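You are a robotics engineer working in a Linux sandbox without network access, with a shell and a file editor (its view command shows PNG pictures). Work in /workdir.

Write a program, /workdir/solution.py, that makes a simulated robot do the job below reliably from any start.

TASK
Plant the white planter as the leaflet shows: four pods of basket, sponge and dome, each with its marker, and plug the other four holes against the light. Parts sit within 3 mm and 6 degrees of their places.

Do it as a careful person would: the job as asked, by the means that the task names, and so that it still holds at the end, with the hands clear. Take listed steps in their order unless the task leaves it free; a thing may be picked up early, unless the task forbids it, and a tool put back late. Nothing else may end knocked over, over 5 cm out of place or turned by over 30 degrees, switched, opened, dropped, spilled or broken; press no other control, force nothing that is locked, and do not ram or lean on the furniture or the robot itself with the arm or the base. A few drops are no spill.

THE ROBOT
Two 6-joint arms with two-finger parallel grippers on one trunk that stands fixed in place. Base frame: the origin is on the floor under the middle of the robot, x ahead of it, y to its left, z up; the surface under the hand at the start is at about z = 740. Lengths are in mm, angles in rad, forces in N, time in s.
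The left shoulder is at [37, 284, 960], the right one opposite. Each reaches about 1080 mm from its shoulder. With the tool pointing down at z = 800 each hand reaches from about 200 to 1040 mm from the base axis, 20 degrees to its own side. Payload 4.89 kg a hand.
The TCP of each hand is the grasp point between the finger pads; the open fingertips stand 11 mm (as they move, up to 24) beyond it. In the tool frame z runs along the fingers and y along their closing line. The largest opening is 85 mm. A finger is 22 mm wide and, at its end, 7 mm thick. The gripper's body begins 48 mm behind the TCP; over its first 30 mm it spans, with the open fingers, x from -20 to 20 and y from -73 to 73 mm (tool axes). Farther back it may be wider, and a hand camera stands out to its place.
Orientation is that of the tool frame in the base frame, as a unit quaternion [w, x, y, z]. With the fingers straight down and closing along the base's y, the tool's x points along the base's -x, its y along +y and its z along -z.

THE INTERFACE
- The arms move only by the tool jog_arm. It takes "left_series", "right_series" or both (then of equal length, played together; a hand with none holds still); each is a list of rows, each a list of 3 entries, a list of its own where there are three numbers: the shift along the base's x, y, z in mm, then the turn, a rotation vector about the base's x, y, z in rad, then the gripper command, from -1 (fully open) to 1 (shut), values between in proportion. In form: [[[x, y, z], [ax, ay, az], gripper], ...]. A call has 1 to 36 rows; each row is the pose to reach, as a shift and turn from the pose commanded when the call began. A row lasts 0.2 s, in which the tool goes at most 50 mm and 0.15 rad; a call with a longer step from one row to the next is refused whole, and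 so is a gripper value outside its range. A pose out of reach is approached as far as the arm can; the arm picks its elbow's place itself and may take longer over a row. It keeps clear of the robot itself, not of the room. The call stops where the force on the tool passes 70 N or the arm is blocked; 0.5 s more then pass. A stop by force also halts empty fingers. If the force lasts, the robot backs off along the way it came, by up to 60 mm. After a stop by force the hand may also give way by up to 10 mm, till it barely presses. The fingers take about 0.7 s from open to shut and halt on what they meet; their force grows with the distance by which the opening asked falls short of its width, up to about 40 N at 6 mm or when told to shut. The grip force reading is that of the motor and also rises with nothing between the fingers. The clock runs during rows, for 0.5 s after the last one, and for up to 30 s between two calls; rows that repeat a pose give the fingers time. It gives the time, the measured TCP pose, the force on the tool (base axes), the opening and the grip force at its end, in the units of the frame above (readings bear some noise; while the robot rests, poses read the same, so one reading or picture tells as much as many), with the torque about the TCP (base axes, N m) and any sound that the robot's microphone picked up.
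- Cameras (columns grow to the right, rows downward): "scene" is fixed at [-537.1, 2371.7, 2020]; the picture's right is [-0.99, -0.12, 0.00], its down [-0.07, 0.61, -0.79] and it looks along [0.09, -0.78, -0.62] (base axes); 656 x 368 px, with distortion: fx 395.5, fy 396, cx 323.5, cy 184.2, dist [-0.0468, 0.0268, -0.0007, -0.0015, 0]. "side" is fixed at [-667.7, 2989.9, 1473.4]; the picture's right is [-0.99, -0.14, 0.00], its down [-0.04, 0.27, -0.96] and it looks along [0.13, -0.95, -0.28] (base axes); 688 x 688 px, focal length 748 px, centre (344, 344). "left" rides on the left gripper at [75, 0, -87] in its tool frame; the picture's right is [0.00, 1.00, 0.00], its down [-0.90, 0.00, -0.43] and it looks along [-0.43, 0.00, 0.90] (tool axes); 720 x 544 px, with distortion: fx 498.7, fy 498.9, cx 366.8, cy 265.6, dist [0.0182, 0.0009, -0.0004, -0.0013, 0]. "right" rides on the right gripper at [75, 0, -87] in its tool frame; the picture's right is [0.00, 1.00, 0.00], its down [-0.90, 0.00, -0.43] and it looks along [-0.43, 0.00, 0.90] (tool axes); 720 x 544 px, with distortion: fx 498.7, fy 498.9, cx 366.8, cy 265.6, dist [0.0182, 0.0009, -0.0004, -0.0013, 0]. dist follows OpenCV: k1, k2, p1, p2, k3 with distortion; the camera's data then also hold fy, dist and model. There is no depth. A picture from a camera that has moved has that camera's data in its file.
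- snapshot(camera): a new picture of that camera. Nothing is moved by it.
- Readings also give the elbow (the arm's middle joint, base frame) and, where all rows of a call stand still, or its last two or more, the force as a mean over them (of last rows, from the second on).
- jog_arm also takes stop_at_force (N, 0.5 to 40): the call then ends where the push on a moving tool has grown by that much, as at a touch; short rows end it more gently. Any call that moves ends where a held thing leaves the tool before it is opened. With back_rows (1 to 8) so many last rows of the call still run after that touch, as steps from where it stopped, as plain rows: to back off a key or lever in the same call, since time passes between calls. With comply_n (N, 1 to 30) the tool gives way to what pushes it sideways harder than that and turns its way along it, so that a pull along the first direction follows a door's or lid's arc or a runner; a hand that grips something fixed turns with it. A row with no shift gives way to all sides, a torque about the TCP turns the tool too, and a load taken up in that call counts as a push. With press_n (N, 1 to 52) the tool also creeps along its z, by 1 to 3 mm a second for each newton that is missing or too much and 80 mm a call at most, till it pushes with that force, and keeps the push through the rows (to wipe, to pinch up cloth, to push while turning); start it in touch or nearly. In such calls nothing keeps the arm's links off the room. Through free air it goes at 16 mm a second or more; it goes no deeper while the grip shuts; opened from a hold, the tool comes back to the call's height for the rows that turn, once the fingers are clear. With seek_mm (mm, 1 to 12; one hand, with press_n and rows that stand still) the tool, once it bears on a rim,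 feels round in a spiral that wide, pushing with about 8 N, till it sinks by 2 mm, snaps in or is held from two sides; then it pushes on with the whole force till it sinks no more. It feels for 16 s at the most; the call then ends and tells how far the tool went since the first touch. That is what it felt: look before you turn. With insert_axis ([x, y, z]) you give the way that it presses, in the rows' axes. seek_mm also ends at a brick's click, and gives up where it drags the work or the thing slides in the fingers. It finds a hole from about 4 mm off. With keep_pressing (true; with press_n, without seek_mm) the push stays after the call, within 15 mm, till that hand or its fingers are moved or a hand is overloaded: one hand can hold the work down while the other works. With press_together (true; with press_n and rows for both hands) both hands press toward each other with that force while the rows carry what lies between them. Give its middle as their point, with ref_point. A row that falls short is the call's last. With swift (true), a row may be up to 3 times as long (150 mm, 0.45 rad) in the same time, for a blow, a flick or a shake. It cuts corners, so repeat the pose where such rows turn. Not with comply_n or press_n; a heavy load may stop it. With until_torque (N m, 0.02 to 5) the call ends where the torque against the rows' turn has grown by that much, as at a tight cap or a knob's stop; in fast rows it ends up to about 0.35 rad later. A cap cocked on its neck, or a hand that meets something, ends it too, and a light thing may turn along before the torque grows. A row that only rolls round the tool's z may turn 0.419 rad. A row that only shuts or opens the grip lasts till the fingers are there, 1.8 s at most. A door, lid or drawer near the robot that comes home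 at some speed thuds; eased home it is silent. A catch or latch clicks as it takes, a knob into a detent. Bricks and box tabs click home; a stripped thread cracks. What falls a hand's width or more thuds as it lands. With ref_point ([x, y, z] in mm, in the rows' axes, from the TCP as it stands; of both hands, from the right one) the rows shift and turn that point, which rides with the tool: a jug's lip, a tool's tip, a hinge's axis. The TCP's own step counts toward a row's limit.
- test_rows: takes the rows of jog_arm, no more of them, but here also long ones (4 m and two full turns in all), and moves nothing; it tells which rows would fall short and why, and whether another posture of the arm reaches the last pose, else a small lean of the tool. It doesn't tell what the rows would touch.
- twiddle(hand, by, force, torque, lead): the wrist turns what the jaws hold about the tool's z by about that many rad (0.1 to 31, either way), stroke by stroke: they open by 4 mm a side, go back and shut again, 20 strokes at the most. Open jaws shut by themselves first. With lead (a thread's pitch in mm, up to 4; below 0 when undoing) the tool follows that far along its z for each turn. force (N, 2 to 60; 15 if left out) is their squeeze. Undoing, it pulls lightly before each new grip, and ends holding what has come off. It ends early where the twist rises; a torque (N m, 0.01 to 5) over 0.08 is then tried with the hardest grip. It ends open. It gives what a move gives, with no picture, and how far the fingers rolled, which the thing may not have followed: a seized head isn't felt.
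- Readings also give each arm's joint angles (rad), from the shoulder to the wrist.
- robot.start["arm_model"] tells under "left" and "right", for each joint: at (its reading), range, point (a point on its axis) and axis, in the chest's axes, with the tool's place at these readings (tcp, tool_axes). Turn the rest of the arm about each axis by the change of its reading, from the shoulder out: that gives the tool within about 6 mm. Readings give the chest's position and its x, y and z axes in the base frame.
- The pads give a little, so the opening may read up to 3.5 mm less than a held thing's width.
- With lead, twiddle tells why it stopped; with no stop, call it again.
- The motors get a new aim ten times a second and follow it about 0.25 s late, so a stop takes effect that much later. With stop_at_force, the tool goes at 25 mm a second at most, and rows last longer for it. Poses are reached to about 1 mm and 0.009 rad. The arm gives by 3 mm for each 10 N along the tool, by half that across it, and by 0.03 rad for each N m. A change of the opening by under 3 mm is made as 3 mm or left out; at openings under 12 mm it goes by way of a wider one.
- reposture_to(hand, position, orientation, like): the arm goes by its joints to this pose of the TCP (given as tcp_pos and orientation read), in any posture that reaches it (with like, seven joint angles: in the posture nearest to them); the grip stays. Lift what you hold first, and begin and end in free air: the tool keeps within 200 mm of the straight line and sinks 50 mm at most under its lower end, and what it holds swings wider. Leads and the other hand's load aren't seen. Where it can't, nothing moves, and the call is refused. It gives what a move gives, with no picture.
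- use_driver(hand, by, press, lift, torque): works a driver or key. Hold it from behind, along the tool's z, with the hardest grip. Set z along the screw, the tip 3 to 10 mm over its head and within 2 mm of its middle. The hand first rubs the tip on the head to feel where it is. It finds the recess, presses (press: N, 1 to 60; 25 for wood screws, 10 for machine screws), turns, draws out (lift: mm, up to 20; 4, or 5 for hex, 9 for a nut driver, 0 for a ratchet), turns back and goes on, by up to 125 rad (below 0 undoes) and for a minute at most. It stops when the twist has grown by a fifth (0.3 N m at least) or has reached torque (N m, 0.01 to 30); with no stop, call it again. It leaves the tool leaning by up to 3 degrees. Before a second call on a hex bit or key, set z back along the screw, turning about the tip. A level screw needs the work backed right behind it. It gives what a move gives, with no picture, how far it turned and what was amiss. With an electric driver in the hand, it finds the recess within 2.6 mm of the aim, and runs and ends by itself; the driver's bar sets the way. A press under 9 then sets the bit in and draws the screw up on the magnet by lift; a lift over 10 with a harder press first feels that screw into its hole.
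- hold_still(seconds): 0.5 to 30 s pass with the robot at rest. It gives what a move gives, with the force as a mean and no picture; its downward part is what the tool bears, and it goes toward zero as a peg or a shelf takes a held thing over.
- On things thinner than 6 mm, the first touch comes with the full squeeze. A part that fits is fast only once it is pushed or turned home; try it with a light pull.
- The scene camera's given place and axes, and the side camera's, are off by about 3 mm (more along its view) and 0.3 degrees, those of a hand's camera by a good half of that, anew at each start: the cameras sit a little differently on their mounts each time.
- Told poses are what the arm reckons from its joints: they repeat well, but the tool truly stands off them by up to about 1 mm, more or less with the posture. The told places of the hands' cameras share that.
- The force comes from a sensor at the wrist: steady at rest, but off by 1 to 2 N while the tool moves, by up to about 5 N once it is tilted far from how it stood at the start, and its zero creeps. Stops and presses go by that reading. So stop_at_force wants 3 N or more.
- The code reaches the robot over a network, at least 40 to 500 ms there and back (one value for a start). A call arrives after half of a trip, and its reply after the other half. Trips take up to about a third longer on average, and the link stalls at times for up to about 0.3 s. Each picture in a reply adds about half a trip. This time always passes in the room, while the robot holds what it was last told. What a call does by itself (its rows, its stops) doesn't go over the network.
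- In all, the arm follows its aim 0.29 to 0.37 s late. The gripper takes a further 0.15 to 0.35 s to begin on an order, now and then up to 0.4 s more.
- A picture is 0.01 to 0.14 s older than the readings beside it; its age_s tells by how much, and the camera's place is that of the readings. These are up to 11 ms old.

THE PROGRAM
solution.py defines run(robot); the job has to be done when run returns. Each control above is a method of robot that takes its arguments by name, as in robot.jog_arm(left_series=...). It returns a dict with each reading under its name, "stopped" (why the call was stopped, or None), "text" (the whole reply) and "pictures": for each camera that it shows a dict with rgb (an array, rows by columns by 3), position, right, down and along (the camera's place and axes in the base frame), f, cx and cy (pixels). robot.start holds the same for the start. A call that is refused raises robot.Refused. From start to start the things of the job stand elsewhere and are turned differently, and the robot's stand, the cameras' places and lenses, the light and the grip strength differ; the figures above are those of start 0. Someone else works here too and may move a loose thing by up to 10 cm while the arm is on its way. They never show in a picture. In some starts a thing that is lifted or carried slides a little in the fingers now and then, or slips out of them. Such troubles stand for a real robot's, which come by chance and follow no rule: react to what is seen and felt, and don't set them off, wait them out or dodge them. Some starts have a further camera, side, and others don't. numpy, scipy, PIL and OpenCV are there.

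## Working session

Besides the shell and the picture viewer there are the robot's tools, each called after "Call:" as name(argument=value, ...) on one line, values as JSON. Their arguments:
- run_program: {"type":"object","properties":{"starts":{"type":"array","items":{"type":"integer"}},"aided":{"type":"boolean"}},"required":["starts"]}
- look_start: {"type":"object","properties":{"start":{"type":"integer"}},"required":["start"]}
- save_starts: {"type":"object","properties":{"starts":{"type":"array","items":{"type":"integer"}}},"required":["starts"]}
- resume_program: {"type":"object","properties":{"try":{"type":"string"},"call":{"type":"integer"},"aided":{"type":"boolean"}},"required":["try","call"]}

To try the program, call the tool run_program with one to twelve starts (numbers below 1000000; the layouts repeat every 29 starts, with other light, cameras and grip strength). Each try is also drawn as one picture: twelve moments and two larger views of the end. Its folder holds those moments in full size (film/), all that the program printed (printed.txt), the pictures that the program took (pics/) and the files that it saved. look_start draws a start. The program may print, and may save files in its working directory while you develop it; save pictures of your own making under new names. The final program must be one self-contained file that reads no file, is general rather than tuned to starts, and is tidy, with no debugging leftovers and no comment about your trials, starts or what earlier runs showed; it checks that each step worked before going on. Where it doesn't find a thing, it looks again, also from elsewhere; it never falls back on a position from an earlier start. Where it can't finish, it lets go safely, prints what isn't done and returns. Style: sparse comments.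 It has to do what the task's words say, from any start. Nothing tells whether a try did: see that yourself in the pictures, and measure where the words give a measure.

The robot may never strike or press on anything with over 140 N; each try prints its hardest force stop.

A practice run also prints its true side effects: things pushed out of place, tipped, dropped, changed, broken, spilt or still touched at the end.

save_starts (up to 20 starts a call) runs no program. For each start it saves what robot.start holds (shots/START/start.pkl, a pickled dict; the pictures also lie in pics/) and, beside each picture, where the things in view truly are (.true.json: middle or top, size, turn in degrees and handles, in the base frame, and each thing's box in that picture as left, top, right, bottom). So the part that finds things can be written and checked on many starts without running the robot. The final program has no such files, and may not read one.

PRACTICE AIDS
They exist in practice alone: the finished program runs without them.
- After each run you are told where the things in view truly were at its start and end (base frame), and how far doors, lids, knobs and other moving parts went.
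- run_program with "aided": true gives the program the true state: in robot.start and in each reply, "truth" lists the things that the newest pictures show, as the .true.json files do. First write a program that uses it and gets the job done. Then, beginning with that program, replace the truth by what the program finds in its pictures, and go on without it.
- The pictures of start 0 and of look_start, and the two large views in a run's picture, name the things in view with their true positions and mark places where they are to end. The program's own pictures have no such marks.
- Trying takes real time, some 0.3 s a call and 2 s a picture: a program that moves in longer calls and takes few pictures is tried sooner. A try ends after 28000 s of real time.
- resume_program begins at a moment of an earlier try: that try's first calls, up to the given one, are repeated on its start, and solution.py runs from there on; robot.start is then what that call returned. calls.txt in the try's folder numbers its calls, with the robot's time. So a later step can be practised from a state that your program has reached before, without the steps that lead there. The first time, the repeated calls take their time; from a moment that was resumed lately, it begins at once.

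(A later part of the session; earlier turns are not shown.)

```bash
cd /workdir; cat src/h_job.py
```

```text
# ---------------------------------------------------------------- the job

class Job:
    def __init__(self, robot):
        self.left, self.right = Arm(robot, "left"), Arm(robot, "right")
        self.arm, self.room, self.colours = self.left, None, {}
        self.attempts, self.misses, self.barred, self.unconfirmed = [], [], [], set()
        self.spot, self.planter_in_doubt = None, False

    # -------- moving and looking

    def use(self, arm):
        if arm is not self.arm:
            self.park()
        self.arm = arm

    def use_nearer(self, spot, bias=0):
        """Takes the arm on the spot's side of the planter, the one at work being favoured by the bias."""
        self.use(self.left if spot[1] + bias * self.arm.sign > self.room.planter[1] else self.right)

    def park(self):
        if norm(self.arm.p - self.arm.rest) > 20:
            self.go([(self.arm.rest, upright_tool())])

    def go(self, poses):
        """Moves to the first of these poses that there is a free way to; backs away from what stops it."""
        arm = self.arm
        for p, R in itertools.islice((pose for pose in poses if not self.shunned(*pose)), 12):
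            way = route(self.room, arm, p, R)
            if way:
                trail = [(arm.p, arm.R), *way]
                stopped = arm.play(way, settle=2)
                self.check()
                if stopped:
                    self.barred.append((p, R))
                    reached = np.argmin([norm(q - arm.p) + 100 * norm(axes - arm.R) for q, axes in trail])
                    arm.play(arm.way(arm.p, arm.R, *trail[reached]) + trail[:reached][::-1])
                self.check(stopped)
                return p, R
        arm.slide(np.clip(arm.rest[2] - arm.p[2], 0, 60) * Z, 15, stop_at_force=6)
        raise Setback("there is no free way for the arm")

    def shunned(self, p, R):
        return any(norm(q - p) + 100 * norm(axes - R) < 25 for q, axes in self.barred)

    def check(self, stopped=None):
        arm = self.arm
        if arm.held is not None and not arm.grips():
            kind, self.spot, arm.held = arm.held.kind, arm.carried(arm.at, arm.axes).p, None
            raise Setback(f"the {kind.name} slipped out of the fingers")
        if stopped:
            raise Setback(f"the arm stopped: {stopped}")

    def view(self, target, tilt, distance, **wishes):
        arm = self.arm
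        if clearance(self.room, arm, [(arm.p, arm.R)], 85, self.room.parts())[0] > 5:
            arm.asked = 85.0
        self.go(viewpoints(self.room, arm, np.array(target, float), tilt, distance, **wishes))
        arm.set_opening(85.0)
        return arm.look()

    def views(self, count, target, tilt, distance, parts):
        """Looks at the target from so many sides."""
        views = []
        for _ in range(count):
            views.append(self.view(target, tilt, distance, earlier=views, parts=parts))
        return views

    # -------- finding things

    def overview(self, arm, y):
        """Two looks from high above, for which nothing about the table need be known."""
        views = []
        for x, tilt, distance in ((490, 5, 600), (780, 22, 640)):
            pose = arm.viewpoint(np.array([x, y, TABLE]), leaning(180, tilt), distance, above=8)
            arm.play(arm.way(arm.p, arm.R, *pose))
            views.append(arm.look())
        arm.play(arm.way(arm.p, arm.R, arm.rest, upright_tool()))
        return views

    def survey(self, shift):
        views = self.overview(self.right, shift - 280) + self.overview(self.left, 230 - shift)
        pose = find_planter(views)
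        if pose is None:
            raise Setback("the planter was not found")
        self.room = Room(views, pose)
        for arm in (self.right, self.left):
            self.use(arm)
            self.calibrate()
            for view in views:
                view.mount(view.arm.mount_error)
            self.scan([view for view in views if view.arm is arm])

    def calibrate(self):
        """Fixes the planter's pose, and how the camera sits on the hand, from three sides."""
        room = self.room
        views = [self.view(room.deck_middle(), tilt, distance, azimuth=180 + side * self.arm.sign)
                 for side, tilt, distance in ((80, 18, 300), (0, 5, 280), (-80, 18, 300))]
        pose = max((fit_planter(views, room.planter + [0, 0, flip]) for flip in (0, 180)), key=lambda fit: fit[1])[0]
        room.planter, count = fit_planter(views, pose, (4, 2.5, 2, 2), calibrate=True)
        if count < 200:
            raise Setback("the planter's holes were not found")
        self.colours = read_rings(views, room.planter)

    def scan(self, views):
        """Finds the board and the loose parts on the side of the arm at work."""
        room, side = self.room, self.arm.sign
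        x, y, _ = room.boards[side][1]
        views = views + [self.view((x, y - 20 * side, TABLE + 20), tilt, 470, azimuth=180 + turned * side)
                         for turned, tilt in ((70, 24), (0, 22), (-70, 16))]
        room.find_board(views, side)
        room.find_parts(views, (BASKET, SPONGE) if side > 0 else (DOME, PLUG, *MARKERS), side=side)
        room.align_marker_rack()

    def find_planter_again(self):
        room = self.room
        views = [self.view(room.deck_middle(), 15, 440, azimuth=azimuth) for azimuth in (140, 220)]
        pose = find_planter(views)
        if pose is not None:
            pose[2] += 180 * round((room.planter[2] - pose[2]) / 180)
            room.planter = pose
            room.refit_planter(views, (8, 4, 2.5, 2), doubt=20)

    def look_around(self, spot, distance=340):
        """Looks for missing parts around the spot; on the deck they may have dropped right into their places."""
        room = self.room
        spot = np.array([spot[0], spot[1], room.level(np.array(spot))])
        views = self.views(3, spot, 26, distance, ())
        room.find_parts(views, room.missing())
        if room.planter_distance(spot + (DECK - spot[2]) * Z) < 40:
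            room.refit_planter(views, (4, 2.5, 2), doubt=1)
            room.find_parts(views, room.missing(), high=True)
            for kind in room.missing():
                if kind in ROUND:
                    room.find_by_rims(views, kind, spot)
            for kind in (SPONGE, DOME):
                for site in self.open_sites(kind):
                    if kind in room.missing() and room.in_place(views, kind, site):
                        room.set.add((kind.name, site))

    def search(self, kind, start, reach):
        """Looks over the deck and the table, from the start outward, till such a part turns up."""
        room = self.room
        (near, right, _), (far, left, _) = room.table.min(axis=0), room.table.max(axis=0)
        spots = grid(np.arange(near + 90, min(far, 1000), 190), np.arange(right + 130, min(left, 700), 190), TABLE)
        spots = [spot for spot in spots if room.leaflet_distance(spot + 20 * Z) > 20 and room.level(spot, 50) < DECK]
        spots += list(placed(grid([-80, 80], [0], DECK), room.planter))
        spots += list(placed(np.vstack([grid([-90, 90], [-125, 125], TABLE), grid([-205, 205], [0], TABLE)]),
                             room.planter))
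        lacking = room.lacking(kind)
        for spot in sorted([start, *spots], key=lambda spot: norm((spot - start)[:2]) - 60 * (spot[2] == DECK)):
            if not 0 < lacking <= room.lacking(kind):
                break
            if norm((spot - start)[:2]) < reach:
                with contextlib.suppress(Setback):
                    self.use_nearer(spot, 120)
                    self.look_around(spot, 300)

    def examine(self, part):
        """The part's pose from close by; one that isn't upright is looked at till two fits agree."""
        room, views, images = self.room, [], []
        others, found = room.parts(but=part), part
        for tilt in (45, 45, 8, 50):
            views.append(self.view(part.p, tilt, 200, earlier=views, parts=others))
            images.append(room.evidence(views[-1], part.kind, others, room.on_deck(part)))
            if len(views) > 1:
                before, found = found, room.fit_closely(views, images, part)
                agreed = norm(found.p - before.p) < 4 and angle(found.axis, before.axis) < 12
                if agreed and found.misfit < 0.25 and (found.tilt < 1 or len(views) > 2):
                    break
        room.loose.remove(part)
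        if found.misfit > 0.45:
            room.decoys.append(part)
            raise Setback(f"the {part.kind.name} is no longer where it was")
        room.loose.append(found)
        return found

    # -------- taking a part

    def take(self, part, plan):
        arm, room, grip, R = self.arm, self.room, plan.grip, plan.R
        wedged = grip.ask is None
        if part.kind is DOME:
            arm.set_gap(plan.opening)
        else:
            arm.set_opening(plan.opening)
        self.go([(plan.p - 40 * R[:, 2], R)])
        seen = part if room.on_deck(part) else room.follow(arm.look(), part)
        p = plan.p + seen.p - part.p
        self.check(arm.home_in(p - 20 * R[:, 2], R, 8))
        if arm.home_in(p, R, 2 if wedged else 3.5, stop_at_force=8 if wedged else 5):
            if norm(arm.at - p) > 6:
                raise Setback(f"the fingers met something on the way to the {part.kind.name}")
            arm.slide(0.4 * Z, 1)
        if not wedged:
            arm.set_opening(grip.ask)
            if part.kind is DOME:
                arm.nip()
        if not arm.grips() or abs(arm.opening - grip.width) > 7:
            raise Setback(f"the {part.kind.name} was not gripped")
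        room.loose.remove(part)
        arm.held = in_hand(seen, arm.at, arm.axes)
        arm.held.p[1] = -grip.height * arm.held.axis[1]
        self.check(arm.play([(arm.p + rise * Z, arm.R) for rise in np.cumsum([1, 2, 3, 4, 5, 6, 8, 10, 10, 6])]))

    def measure_held(self, view, grip):
        """Where the part now sits between the fingers; if it slides, it slides downward."""
        room, (at, axes) = self.room, view.tool
        part = self.arm.carried(at, axes)
        image = room.evidence(view, part.kind, room.parts())
        if part.kind.hue:
            image = np.maximum(image, ramp(np.hypot(view.paler, view.green), 0.18, 0.36))
        patch, swing = [Patch(view, image, part, 160)], axes[:, 1] / 25
        moves = np.array([[*Z, 0, 0, 0], [*np.cross(axes[:, 1], Z), 0, 0, 0], [*axes[:, 1], 0, 0, 0],
                          [*np.cross(swing, -grip.height * part.axis), *swing]])
        found = fit_outline(patch, part, moves, (2.5, 2, 2, 1.2, 0.8, 0.6),
                            stiffness=np.array([0.05, 20, 3, 2 if part.kind.hue else 10]))
        slid = norm(found.p - part.p) > 2.5 or angle(found.axis, part.axis) > 2
        return in_hand(found if slid and misfit(patch, found) < misfit(patch, part) - 0.02 else part, at, axes)

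    # -------- putting it down

    def let_go(self, opening):
        arm = self.arm
        arm.held = None
        arm.set_opening(opening)
        arm.slide(-45 * arm.R[:, 2], 12)

    def lower(self, kind, p, R, entry):
        """Lowers the held part into its hole, feeling for it if need be; tells whether it went in."""
        arm = self.arm
        blocked = arm.home_in(p + (entry + 2) * Z, R, 5, settle=2, stop_at_force=6)
        self.check()
        if blocked:
            return False
        arm.home_in(p - 1.5 * bool(kind.plate) * Z, R, np.clip(entry / 10, 1.5, 4), stop_at_force=4)
        self.check()
        if arm.at[2] - p[2] < (2.5 if kind is PLUG else 0.4 * entry):
            return True
        if not kind.plate:
            return False
        felt = arm.play([(arm.p, arm.R)], settle=2, press_n=8, seek_mm=4, insert_axis=[0, 0, -1])
        self.check()
        return "sank" in (felt or "") and arm.at[2] - p[2] < 12

    def insert(self, grip, sites):
        """Sets the held part in one of the sites; False if that can't be done with this grip."""
        arm, room, kind = self.arm, self.room, self.arm.held.kind
        for _ in range(3):
            placing = plan_placing(room, arm, arm.held, grip, sites, room.parts())
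            if placing:
                self.go(inspection_poses(room, arm, placing.p, placing.R))
                arm.held = self.measure_held(arm.look(), grip)
                placing = plan_placing(room, arm, arm.held, grip, sites, room.parts())
            if not placing:
                return False
            _, site, p, R = placing
            entry = RIM + kind.half - arm.carried(p, R).p[2]
            self.go([(p + (entry + 20) * Z, R)])

            before = room.seated(kind, site).p
            self.planter_in_doubt = True
            if room.refit_planter([arm.look()], (4, 2.5, 2), doubt=1) < 20:
                raise Setback("the planter is no longer where it was")
            p = p + room.seated(kind, site).p - before
            if self.lower(kind, p, R, entry):
                self.planter_in_doubt = False
                if kind.plate and not grip.flat:
                    room.loose.append(room.seated(kind, site))
                else:
                    room.set.add((kind.name, site))
                self.let_go(release_opening(grip))
                return True
            self.check(arm.slide((p[2] + entry + 20 - arm.p[2]) * Z, 8))
        self.misses.append((kind.name, site))
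        self.spot = before
        raise Setback(f"the {kind.name} did not go into its hole")

    def lay_down(self):
        """Puts the held part on a free spot, from where it can be taken afresh."""
        arm, room = self.arm, self.room
        p, R = self.go((p + 25 * Z, R) for p, R in resting_poses(room, arm, len(self.attempts)))
        arm.home_in(p - 26 * Z, R, 3, stop_at_force=4)
        room.loose.append(arm.carried(arm.at, arm.axes))
        self.let_go(arm.opening + 14)

    def free_hand(self):
        arm = self.arm
        if arm.held is not None and arm.grips():
            self.lay_down()
        elif clearance(self.room, arm, [(arm.p, arm.R)], arm.opening, self.room.parts())[0] < 15:
            self.let_go(min(max(arm.asked, arm.opening + 10), 85))
        arm.held = None

    def recover(self, kind):
        """Empties the hand and looks at what may have changed."""
        self.free_hand()
        if self.planter_in_doubt:
            self.planter_in_doubt = False
            self.find_planter_again()
        if self.spot is not None:
            for part in self.room.loose_of(kind):
                if norm(part.p - self.spot) < 25:
                    with contextlib.suppress(Setback):
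                        self.examine(part)
            self.search(kind, self.spot, 230)

    # -------- the steps

    def tries_on(self, part):
        return sum(kind is part.kind and norm(spot - part.p) < 25 for kind, spot in self.attempts)

    def awkwardness(self, part):
        return 3 * self.tries_on(part) - 8 * self.room.on_deck(part) + part.tilt / 60 + part.p[0] / 1000

    def bring(self, kind):
        room, sites = self.room, self.open_sites(kind)
        part = min(room.loose_of(kind), key=self.awkwardness)
        tries, self.spot = self.tries_on(part), part.p
        self.attempts.append((kind, part.p))
        self.use_nearer(part.p if tries < 2 or tries % 2 or abs(part.p[1]) > 280 else 2 * room.deck_middle() - part.p)
        part = self.examine(part)
        site = room.site_of(part, sites)
        if site is None:
            fewest = min(self.misses.count((kind.name, site)) for site in sites)
            sites = [site for site in sites if self.misses.count((kind.name, site)) <= fewest + tries // 2]
            plan = plan_grasp(room, self.arm, part, sites, tries)
            if plan is None:
                raise Setback(f"there is no way to take the {kind.name}")
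            self.take(part, plan)
            if plan.site is None or not self.insert(plan.grip, sites):
                self.lay_down()
        else:
            room.loose.remove(part)
            room.set.add((kind.name, site))
        self.spot = None

    def fill(self, kind):
        room, troubled, searches = self.room, False, 0
        for _ in range(2 * len(self.open_sites(kind)) + 10):
            try:
                if troubled:
                    troubled = False
                    self.recover(kind)
                if not self.open_sites(kind):
                    break
                if room.loose_of(kind):
                    self.bring(kind)
                elif searches < 2:
                    self.search(kind, room.deck_middle() if self.spot is None else self.spot, np.inf)
                    searches += kind in room.missing()
            except Setback as setback:
                print("Trying again:", setback)
                troubled = True
        with contextlib.suppress(Setback):
            self.free_hand()

    def inspect(self, kinds):
        """Checks the parts that are set; those found out of place count as loose again. Tells whether there are any."""
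        room, amiss = self.room, False
        views = [self.view(room.deck_middle(), 38, 340, azimuth=azimuth) for azimuth in (135, 225)]
        room.refit_planter(views, (4, 2.5, 2), doubt=1)
        for name, site in sorted(room.set):
            kind, seat = KINDS[name], room.seated(KINDS[name], site).p * [1, 1, 0] + DECK * Z
            if kind not in kinds:
                continue
            self.unconfirmed.discard((name, site))
            if room.in_place(views, kind, site):
                continue
            others = [part for part in room.parts() if norm((part.p - seat)[:2]) > 5]
            if room.in_place(self.views(2, seat, 20 if kind is SPONGE else 42, 200, others), kind, site):
                continue
            room.set.remove((name, site))
            known = len(room.loose_of(kind))
            try:
                self.look_around(seat, 240)
            finally:
                if len(room.loose_of(kind)) == known:
                    room.set.add((name, site))
                    self.unconfirmed.add((name, site))
            amiss |= (name, site) not in room.set
        return amiss

    def sites(self, kind):
        """The places for this kind of part."""
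        if kind.hue:
            return [self.colours[kind.name]]
        return [site for site in range(8) if (site in self.colours.values()) != (kind is PLUG)]

    def open_sites(self, kind):
        """Those of them that are still empty, and ready for it."""
        under = {SPONGE.name: BASKET, DOME.name: SPONGE}.get(kind.name)
        return [site for site in self.sites(kind)
                if (kind.name, site) not in self.room.set and (not under or (under.name, site) in self.room.set)]

    def step(self, kinds, checked):
        """Sets these kinds of part, then looks the checked kinds over and mends what is amiss."""
        for kind in kinds:
            self.fill(kind)
        for _ in range(3):
            try:
                if not self.inspect(checked):
                    return
            except Setback as setback:
                print("Looking again:", setback)
            for kind in checked:
                self.fill(kind)

    def plant(self):
        for shift in (0, 110, 200):
            try:
                self.survey(shift)
                break
            except Setback as setback:
                print("Looking again:", setback)
                self.colours = {}
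                self.park_blindly()
        if not self.colours:
            print("Not done: nothing is planted, as the planter was not made out")
            return
        for kind in (BASKET, SPONGE, DOME, PLUG):
            self.step([kind], [kind])
        on_top = [DOME, PLUG, *MARKERS]
        self.step(MARKERS, on_top)
        if any(self.open_sites(kind) for kind in KINDS.values()):
            self.step(KINDS.values(), on_top)
        self.finish()

    def park_blindly(self):
        arm = self.arm
        arm.slide(max(arm.rest[2] - arm.p[2], 0) * Z, 30)
        arm.play(arm.way(arm.p, arm.R, arm.rest, upright_tool()))

    def finish(self):
        try:
            self.park()
        except Setback:
            self.park_blindly()
        for kind in KINDS.values():
            for site in self.sites(kind):
                if (kind.name, site) not in self.room.set:
                    print(f"Not done: the {kind.name} at hole {site + 1}")
                elif (kind.name, site) in self.unconfirmed:
                    print(f"Set but not confirmed: the {kind.name} at hole {site + 1}")


def run(robot):
    Job(robot).plant()
```

```bash
cd /workdir; cat src/a_base.py src/b_arm.py; sed -n 1,120p src/e_parts.py
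```

```text
"""Plants the white planter as its leaflet shows: baskets, sponges, domes, plugs, markers."""
import contextlib
import copy
import functools
import itertools
from collections import namedtuple

import cv2
import numpy as np
from scipy import ndimage
from scipy.spatial.transform import Rotation

X, Y, Z = np.eye(3)
TABLE = 740.0


def unit(v):
    v = np.asarray(v, float)
    return v / np.maximum(np.linalg.norm(v, axis=-1, keepdims=True), 1e-9)


def norm(v):
    return float(np.linalg.norm(v))


def turn(axis, degrees):
    return Rotation.from_rotvec(unit(axis) * np.radians(degrees)).as_matrix()


def heading(degrees):
    return np.array([np.cos(np.radians(degrees)), np.sin(np.radians(degrees)), 0.0])


def leaning(azimuth, tilt):
    """The direction that leans by tilt from straight up, toward azimuth."""
    return heading(azimuth) * np.sin(np.radians(tilt)) + Z * np.cos(np.radians(tilt))


def angle(a, b):
    return float(np.degrees(np.arccos(np.clip(unit(a) @ unit(b), -1, 1))))


def across(axis):
    """Two unit vectors square to axis and to each other."""
    u = unit(np.cross(Y if abs(axis[1]) < 0.9 else X, axis))
    return u, np.cross(axis, u)


def tool_axes(z, y):
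    z = unit(z)
    y = unit(y - z * (y @ z))
    return np.column_stack([np.cross(y, z), y, z])


def upright_tool(yaw=0.0):
    return tool_axes(-Z, heading(yaw + 90))


def circle(n):
    t = np.arange(n) * 2 * np.pi / n
    return np.column_stack([np.cos(t), np.sin(t), np.zeros(n)])


def sphere(n):
    """Directions spread evenly, from straight up to straight down."""
    return np.array([leaning(137.508 * k, np.degrees(np.arccos(1 - (2 * k + 1) / n))) for k in range(n)])


# ---------------------------------------------------------------- arms

Posture = namedtuple("Posture", "reach twist side joints")
CAMERA_AT = np.array([75.0, 0.0, -87.3])


def finger_reach(opening):
    """How far the fingertips stand beyond the TCP."""
    return float(np.sqrt(57.15 ** 2 - (opening / 2 - 4.9) ** 2) - 32.3)


def camera_turn(picture):
    return Rotation.from_matrix([picture[k] for k in ("right", "down", "along")]).as_matrix()


class Setback(Exception):
    """A step did not work out and has to be tried afresh."""


class Arm:
    UPPER, FORE, OFFSET, WRIST, HAND = 425.0, 392.0, 134.0, 100.0, 242.0
    MAX_TWIST = 165.0

    def __init__(self, robot, name):
        self.robot, self.name = robot, name
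        self.sign = 1 if name == "left" else -1
        start = robot.start
        self.base = np.add(start["chest position"], start["arm_model"][name]["point"][0])
        self.read(start)
        self.p, self.R, self.asked = self.at, self.axes, 85.0
        self.camera_axes = camera_turn(start["pictures"][name]) @ self.axes
        self.mount_error, self.wood, self.held = np.zeros(6), None, None
        self.rest = np.array([420.0, 420.0 * self.sign, 1120.0])

    def read(self, reply):
        w, x, y, z = reply[self.name + "_orientation"]
        self.at = np.array(reply[self.name + "_tcp_pos"], float)
        self.axes = Rotation.from_quat([x, y, z, w]).as_matrix()
        self.opening = reply[self.name + "_grip_width"]
        self.squeeze = reply[self.name + "_gripper_force"]

    def wrist_axes(self, p, z):
        wrist = p - self.HAND * z
        d = wrist - self.base
        swing = np.arcsin(np.clip(self.sign * self.OFFSET / np.hypot(d[0], d[1]), -1, 1))
        side = heading(np.degrees(np.arctan2(d[1], d[0]) + swing) + 90)
        return wrist, side, unit(np.cross(z, side))

    def posture(self, p, R):
        """Where the links lie with the tool at this pose, elbow up."""
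        z = R[:, 2]
        wrist, side, bend = self.wrist_axes(p, z)
        twist = np.degrees(np.arctan2(R[:, 0] @ np.cross(z, bend), -R[:, 0] @ bend))
        knuckle = wrist - self.WRIST * bend
        span = knuckle + self.sign * self.OFFSET * side - self.base
        reach = norm(span)
        along = min((self.UPPER ** 2 - self.FORE ** 2 + reach ** 2) / (2 * reach), self.UPPER)
        rise = np.sqrt(self.UPPER ** 2 - along ** 2)
        elbow = self.base + span / reach * along + np.cross(span / reach, side) * rise
        end = self.base + span
        return Posture(reach, twist, side, np.array([wrist, knuckle, end, (end + elbow) / 2, elbow]))

    def reaches(self, p, R):
        posture = self.posture(p, R)
        return (240 < posture.reach < 795 and abs(posture.twist) < self.MAX_TWIST
                and abs(posture.side @ R[:, 2]) < 0.94)

    def way(self, p0, R0, p1, R1, step=45.0):
        """Poses along a straight line, the wrist turning the way that its joints allow."""
        twist0, twist1 = self.posture(p0, R0).twist, self.posture(p1, R1).twist
        sweep = angle(R0[:, 2], R1[:, 2])
        same = norm(R1 - R0) < 0.05
        n = int(max(norm(p1 - p0) / step, 0 if same else (abs(twist1 - twist0) + sweep) / 7.5)) + 1
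        while True:
            poses = []
            for t in np.arange(1, n + 1) / n:
                p = p0 + t * (p1 - p0)
                z = unit((1 - t) * R0[:, 2] + t * R1[:, 2])
                bend = turn(-z, twist0 + t * (twist1 - twist0)) @ self.wrist_axes(p, z)[2]
                poses.append((p, R1 if same else tool_axes(z, np.cross(bend, z))))
            turns = np.array([R0] + [R for _, R in poses])
            if np.linalg.norm(np.diff(turns, axis=0), axis=(1, 2)).max() < 0.135 * np.sqrt(2):
                return poses
            n += max(1, n // 5)

    def play(self, poses, settle=1, **options):
        """Runs through these poses; gives the reason if the robot stopped before their end."""
        poses = list(poses) + [poses[-1]] * settle
        grip = float(np.clip(1 - self.asked / 42.5, -1, 1))
        while poses:
            rows = []
            for p, R in poses[:36]:
                rotation = Rotation.from_matrix(R @ self.R.T).as_rotvec()
                if norm(rotation) > 2.0:
                    break
                rows.append([(p - self.p).tolist(), rotation.tolist(), grip])
            try:
                reply = self.robot.jog_arm(**{self.name + "_series": rows}, **options)
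            except self.robot.Refused as refusal:
                raise Setback(f"a move was refused: {refusal}") from None
            self.read(reply)
            self.p, self.R = poses[len(rows) - 1]
            poses = poses[len(rows):]
            off = norm(self.at - self.p) > 6 or norm(self.axes - self.R) > 0.06
            if reply["stopped"] or (off and not poses):
                self.p, self.R = self.at, self.axes
                return reply["stopped"] or "fell short"
        self.p = (self.p + self.at) / 2
        self.R = Rotation.from_matrix(np.array([self.R, self.axes])).mean().as_matrix()
        return None

    def slide(self, shift, step, **options):
        """A straight move without turning."""
        n = int(norm(shift) / step) + 1
        return self.play([(self.p + shift * t / n, self.R) for t in range(1, n + 1)], **options)

    def home_in(self, p, R, step, **options):
        """A short straight move to this pose, reckoned from where the tool truly is."""
        shift, rotation = p - self.at, Rotation.from_matrix(R @ self.axes.T).as_rotvec()
        n = int(max(norm(shift) / step, norm(rotation) / 0.07)) + 1
        return self.play([(self.p + shift * t, Rotation.from_rotvec(rotation * t).as_matrix() @ self.R)
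                          for t in np.arange(1, n + 1) / n], **options)

    def set_opening(self, opening):
        if opening != self.asked:
            self.asked = opening
            if self.play([(self.p, self.R)]):
                self.play([(self.p, self.R)])

    def set_gap(self, gap):
        """Brings the empty fingers to this very opening; they move in coarse steps, so it may take a few goes."""
        for i, detour in enumerate((85, 85, 22.5, 50.3, 0, 85, 41.6, 15.2, 62.4, 85)):
            self.set_opening(detour)
            self.set_opening(gap - 0.3 + 0.15 * (i % 3))
            if -0.25 - 0.1 * max(i - 4, 0) < self.opening - gap < 0.45:
                break
        self.ease()

    def nip(self):
        """Closes by the least step that the fingers can make."""
        self.set_opening(self.opening - 2.5)
        self.ease()

    def ease(self):
        """Asks for a little more than the fingers have: that moves nothing, but keeps them from pressing harder."""
        self.asked = self.opening + 1.1

    def grips(self):
        for _ in range(3):
            if self.squeeze < 0.35:
                self.read(self.robot.hold_still(seconds=0.5))
        return self.squeeze > 0.35 and (self.asked > 0 or self.opening > 1.2)

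    def look(self):
        picture = self.robot.snapshot(camera=self.name)["pictures"][self.name]
        self.axes = camera_turn(picture).T @ self.camera_axes
        return View(self, picture)

    def carried(self, p, R):
        """The held part with the tool at this pose."""
        return self.held.moved(p + R @ self.held.p, R @ self.held.R)

    def viewpoint(self, target, toward_camera, distance, yaw=0.0, above=0.0):
        """The tool pose that has the target so many degrees above the picture's middle."""
        sight = -unit(toward_camera)
        right = unit(heading(yaw + 90) - sight * (sight @ heading(yaw + 90)))
        along = turn(right, -above) @ sight
        R = np.column_stack([right, np.cross(along, right), along]) @ self.camera_axes
        R = tool_axes(R[:, 2], R[:, 1])
        return target - sight * distance - R @ CAMERA_AT, R


# ---------------------------------------------------------------- parts

# profile: convex pieces as (radius, height) about the part's middle; plate: the fin or flag as (half width, from, to);
# seat: height of the middle once in place; hue: a marker's colour as (pale, green).
Kind = namedtuple("Kind", "name half profile plate seat hue")
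BASKET = Kind("basket", 24, [[(10.25, -24), (14.75, 21.5)], [(20.75, 21.5), (20.75, 24)]], None, DECK - 21.5, None)
SPONGE = Kind("sponge", 19, [[(8, -19), (11.75, 19)]], None, DECK - 25, None)
DOME = Kind("dome", 16, [[(12.3, -16), (12.3, -9.7)], [(19.5, -9.7), (19.5, -8.5)],
                         [(16.5, -8.5), (16.2, 5), (14, 11.5), (7.5, 15.2), (1, 16)]], None, DECK + 12, None)
PLUG = Kind("plug", 10, [[(13.5, -10), (13.5, -2.6)], [(19.4, -2.6), (19.4, -1)]], (12.5, -1, 9.5), DECK + 3.5, None)
MARKERS = [Kind(name + " marker", 43, [[(1.5, -43), (3.25, -36), (3.25, -15)], [(5.5, -15), (5.5, -12.5)],
                                       [(2.5, -12.5), (2.5, 22)]], (14, 22, 43), DECK + 15, hue)
           for name, hue in (("basil", (-0.28, 0.95)), ("dill", (-1.0, 0.76)), ("thyme", (0.62, -0.82)),
                             ("mint", (-1.25, 0.19)))]
ROUND = (BASKET, DOME, PLUG)
KINDS = {kind.name: kind for kind in (BASKET, SPONGE, DOME, PLUG, *MARKERS)}
RING = circle(28)


def pieces_of(kind, cut):
    """The convex pieces of a part as point sets, without what lies below the cut."""
    pieces = []
    for piece in kind.profile:
        radii, heights = np.transpose(piece)
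        if heights[-1] > cut:
            heights_left = np.unique(np.maximum(heights, cut))
            pieces.append(np.vstack([RING * np.interp(h, heights, radii) + h * Z for h in heights_left]))
    if kind.plate:
        half, low, high = kind.plate
        arch = [[half * x, side, low + (high - low) * y] for x, y, _ in circle(16)[:9] for side in (-1.2, 1.2)]
        pieces.append(np.array(arch) if kind is PLUG else box_corners((-half, -1.5, low), (half, 1.5, high)))
    return pieces


def corner_distance(a, b):
    """The signed distance from a square corner, given those from its two faces."""
    return np.hypot(np.maximum(a, 0), np.maximum(b, 0)) + np.minimum(np.maximum(a, b), 0)


class Part:
    """A part's middle p and its axes R; cut is the height up to which it is sunk in a hole."""

    def __init__(self, kind, p, R, cut=-99.0):
        self.kind, self.p, self.R, self.cut = kind, np.array(p, float), R, cut
        self.pieces = pieces_of(kind, cut)
        self.misfit = 0.0

    def moved(self, p, R):
        other = copy.copy(self)
        other.p, other.R = p, R
        return other

    @property
    def axis(self):
        return self.R[:, 2]

    @property
    def tilt(self):
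        return angle(self.axis, Z)

    def points(self):
        return self.p + np.vstack(self.pieces) @ self.R.T

    def distance(self, points):
        height = (points - self.p) @ self.axis
        radius = np.sqrt(np.maximum(((points - self.p) ** 2).sum(axis=-1) - height ** 2, 0))
        plate = [[(self.kind.plate[0], h) for h in self.kind.plate[1:]]] if self.kind.plate else []
        result = np.inf
        for piece in self.kind.profile + plate:
            radii, heights = np.transpose(piece)
            beyond = np.maximum(heights[0] - height, height - heights[-1])
            result = np.minimum(result, corner_distance(radius - np.interp(height, heights, radii), beyond))
        return result


def nearest_hue(pale, green):
    """The number of the marker colour that is closest, and how much of it there is."""
    hues = np.array([marker.hue for marker in MARKERS], np.float32)
    along = np.stack([pale, green], axis=-1) @ unit(hues).T.astype(np.float32)
    nearest = along.argmax(axis=-1)
    return nearest, along.max(axis=-1) / np.linalg.norm(hues, axis=1)[nearest]


def read_rings(views, planter):
    """Which slot has the ring of which marker's colour."""
    points = placed(np.vstack([slot + 6.7 * RING for slot in SLOTS]), planter)
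    samples = np.array([[sample(view.seen(image), view.project(points)) for image in (view.pale, view.green)]
                        for view in views])
    colours = known_mean(samples.reshape(len(views), 2, len(SLOTS), -1), (0, 3), 0).T
    ringed = np.argsort(-np.linalg.norm(colours - np.median(colours, axis=0), axis=1))[:4]
    hues = unit([marker.hue for marker in MARKERS])
    order = max(itertools.permutations(ringed), key=lambda slots: (unit(colours[list(slots)]) * hues).sum())
    return {marker.name: int(slot) for marker, slot in zip(MARKERS, order)}


def colour_of(view, marker):
    nearest, strength = nearest_hue(view.pale, view.green)
    return ramp(strength, 0.32, 0.62) * (nearest == MARKERS.index(marker))


def against_wood(view, kind):
    """How much each pixel looks like this kind of part rather than like wood."""
    if kind.hue:
        unlike_shade = ramp(view.bright - view.paler / 2, -0.85, -0.5) if kind.hue[0] < -0.5 else 1
        return colour_of(view, kind) * unlike_shade
    if kind is SPONGE:
        peat = ramp(view.paler - 1.5 * view.green, 0.08, 0.26) * ramp(-view.bright, 0.15, 0.5)
        return np.maximum(peat, ramp(-view.bright, 1.2, 1.7) * ramp(view.green, 0.12, 0.04))
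    if kind is PLUG:
        return np.maximum(ramp(view.paler, 0.12, 0.36), ramp(-view.bright, 1.3, 1.8))
    return ramp(view.paler, 0.12, 0.36) if kind is BASKET else ramp(view.paler, 0.1, 0.3)


def against_deck(view, kind, bare):
    """The same for a marker or a sponge against the grey deck, of which the bare pixels are given."""
    colours = view.pale, view.green
    plain = bare & (np.hypot(*(image - np.median(np.r_[image[bare], 0]) for image in colours)) < 0.2)
    pale, green = (image - surrounding(image, plain) for image in colours)
    if kind.hue:
        return colour_of(view, kind) * ramp(np.hypot(pale, green), 0.25, 0.45)
```

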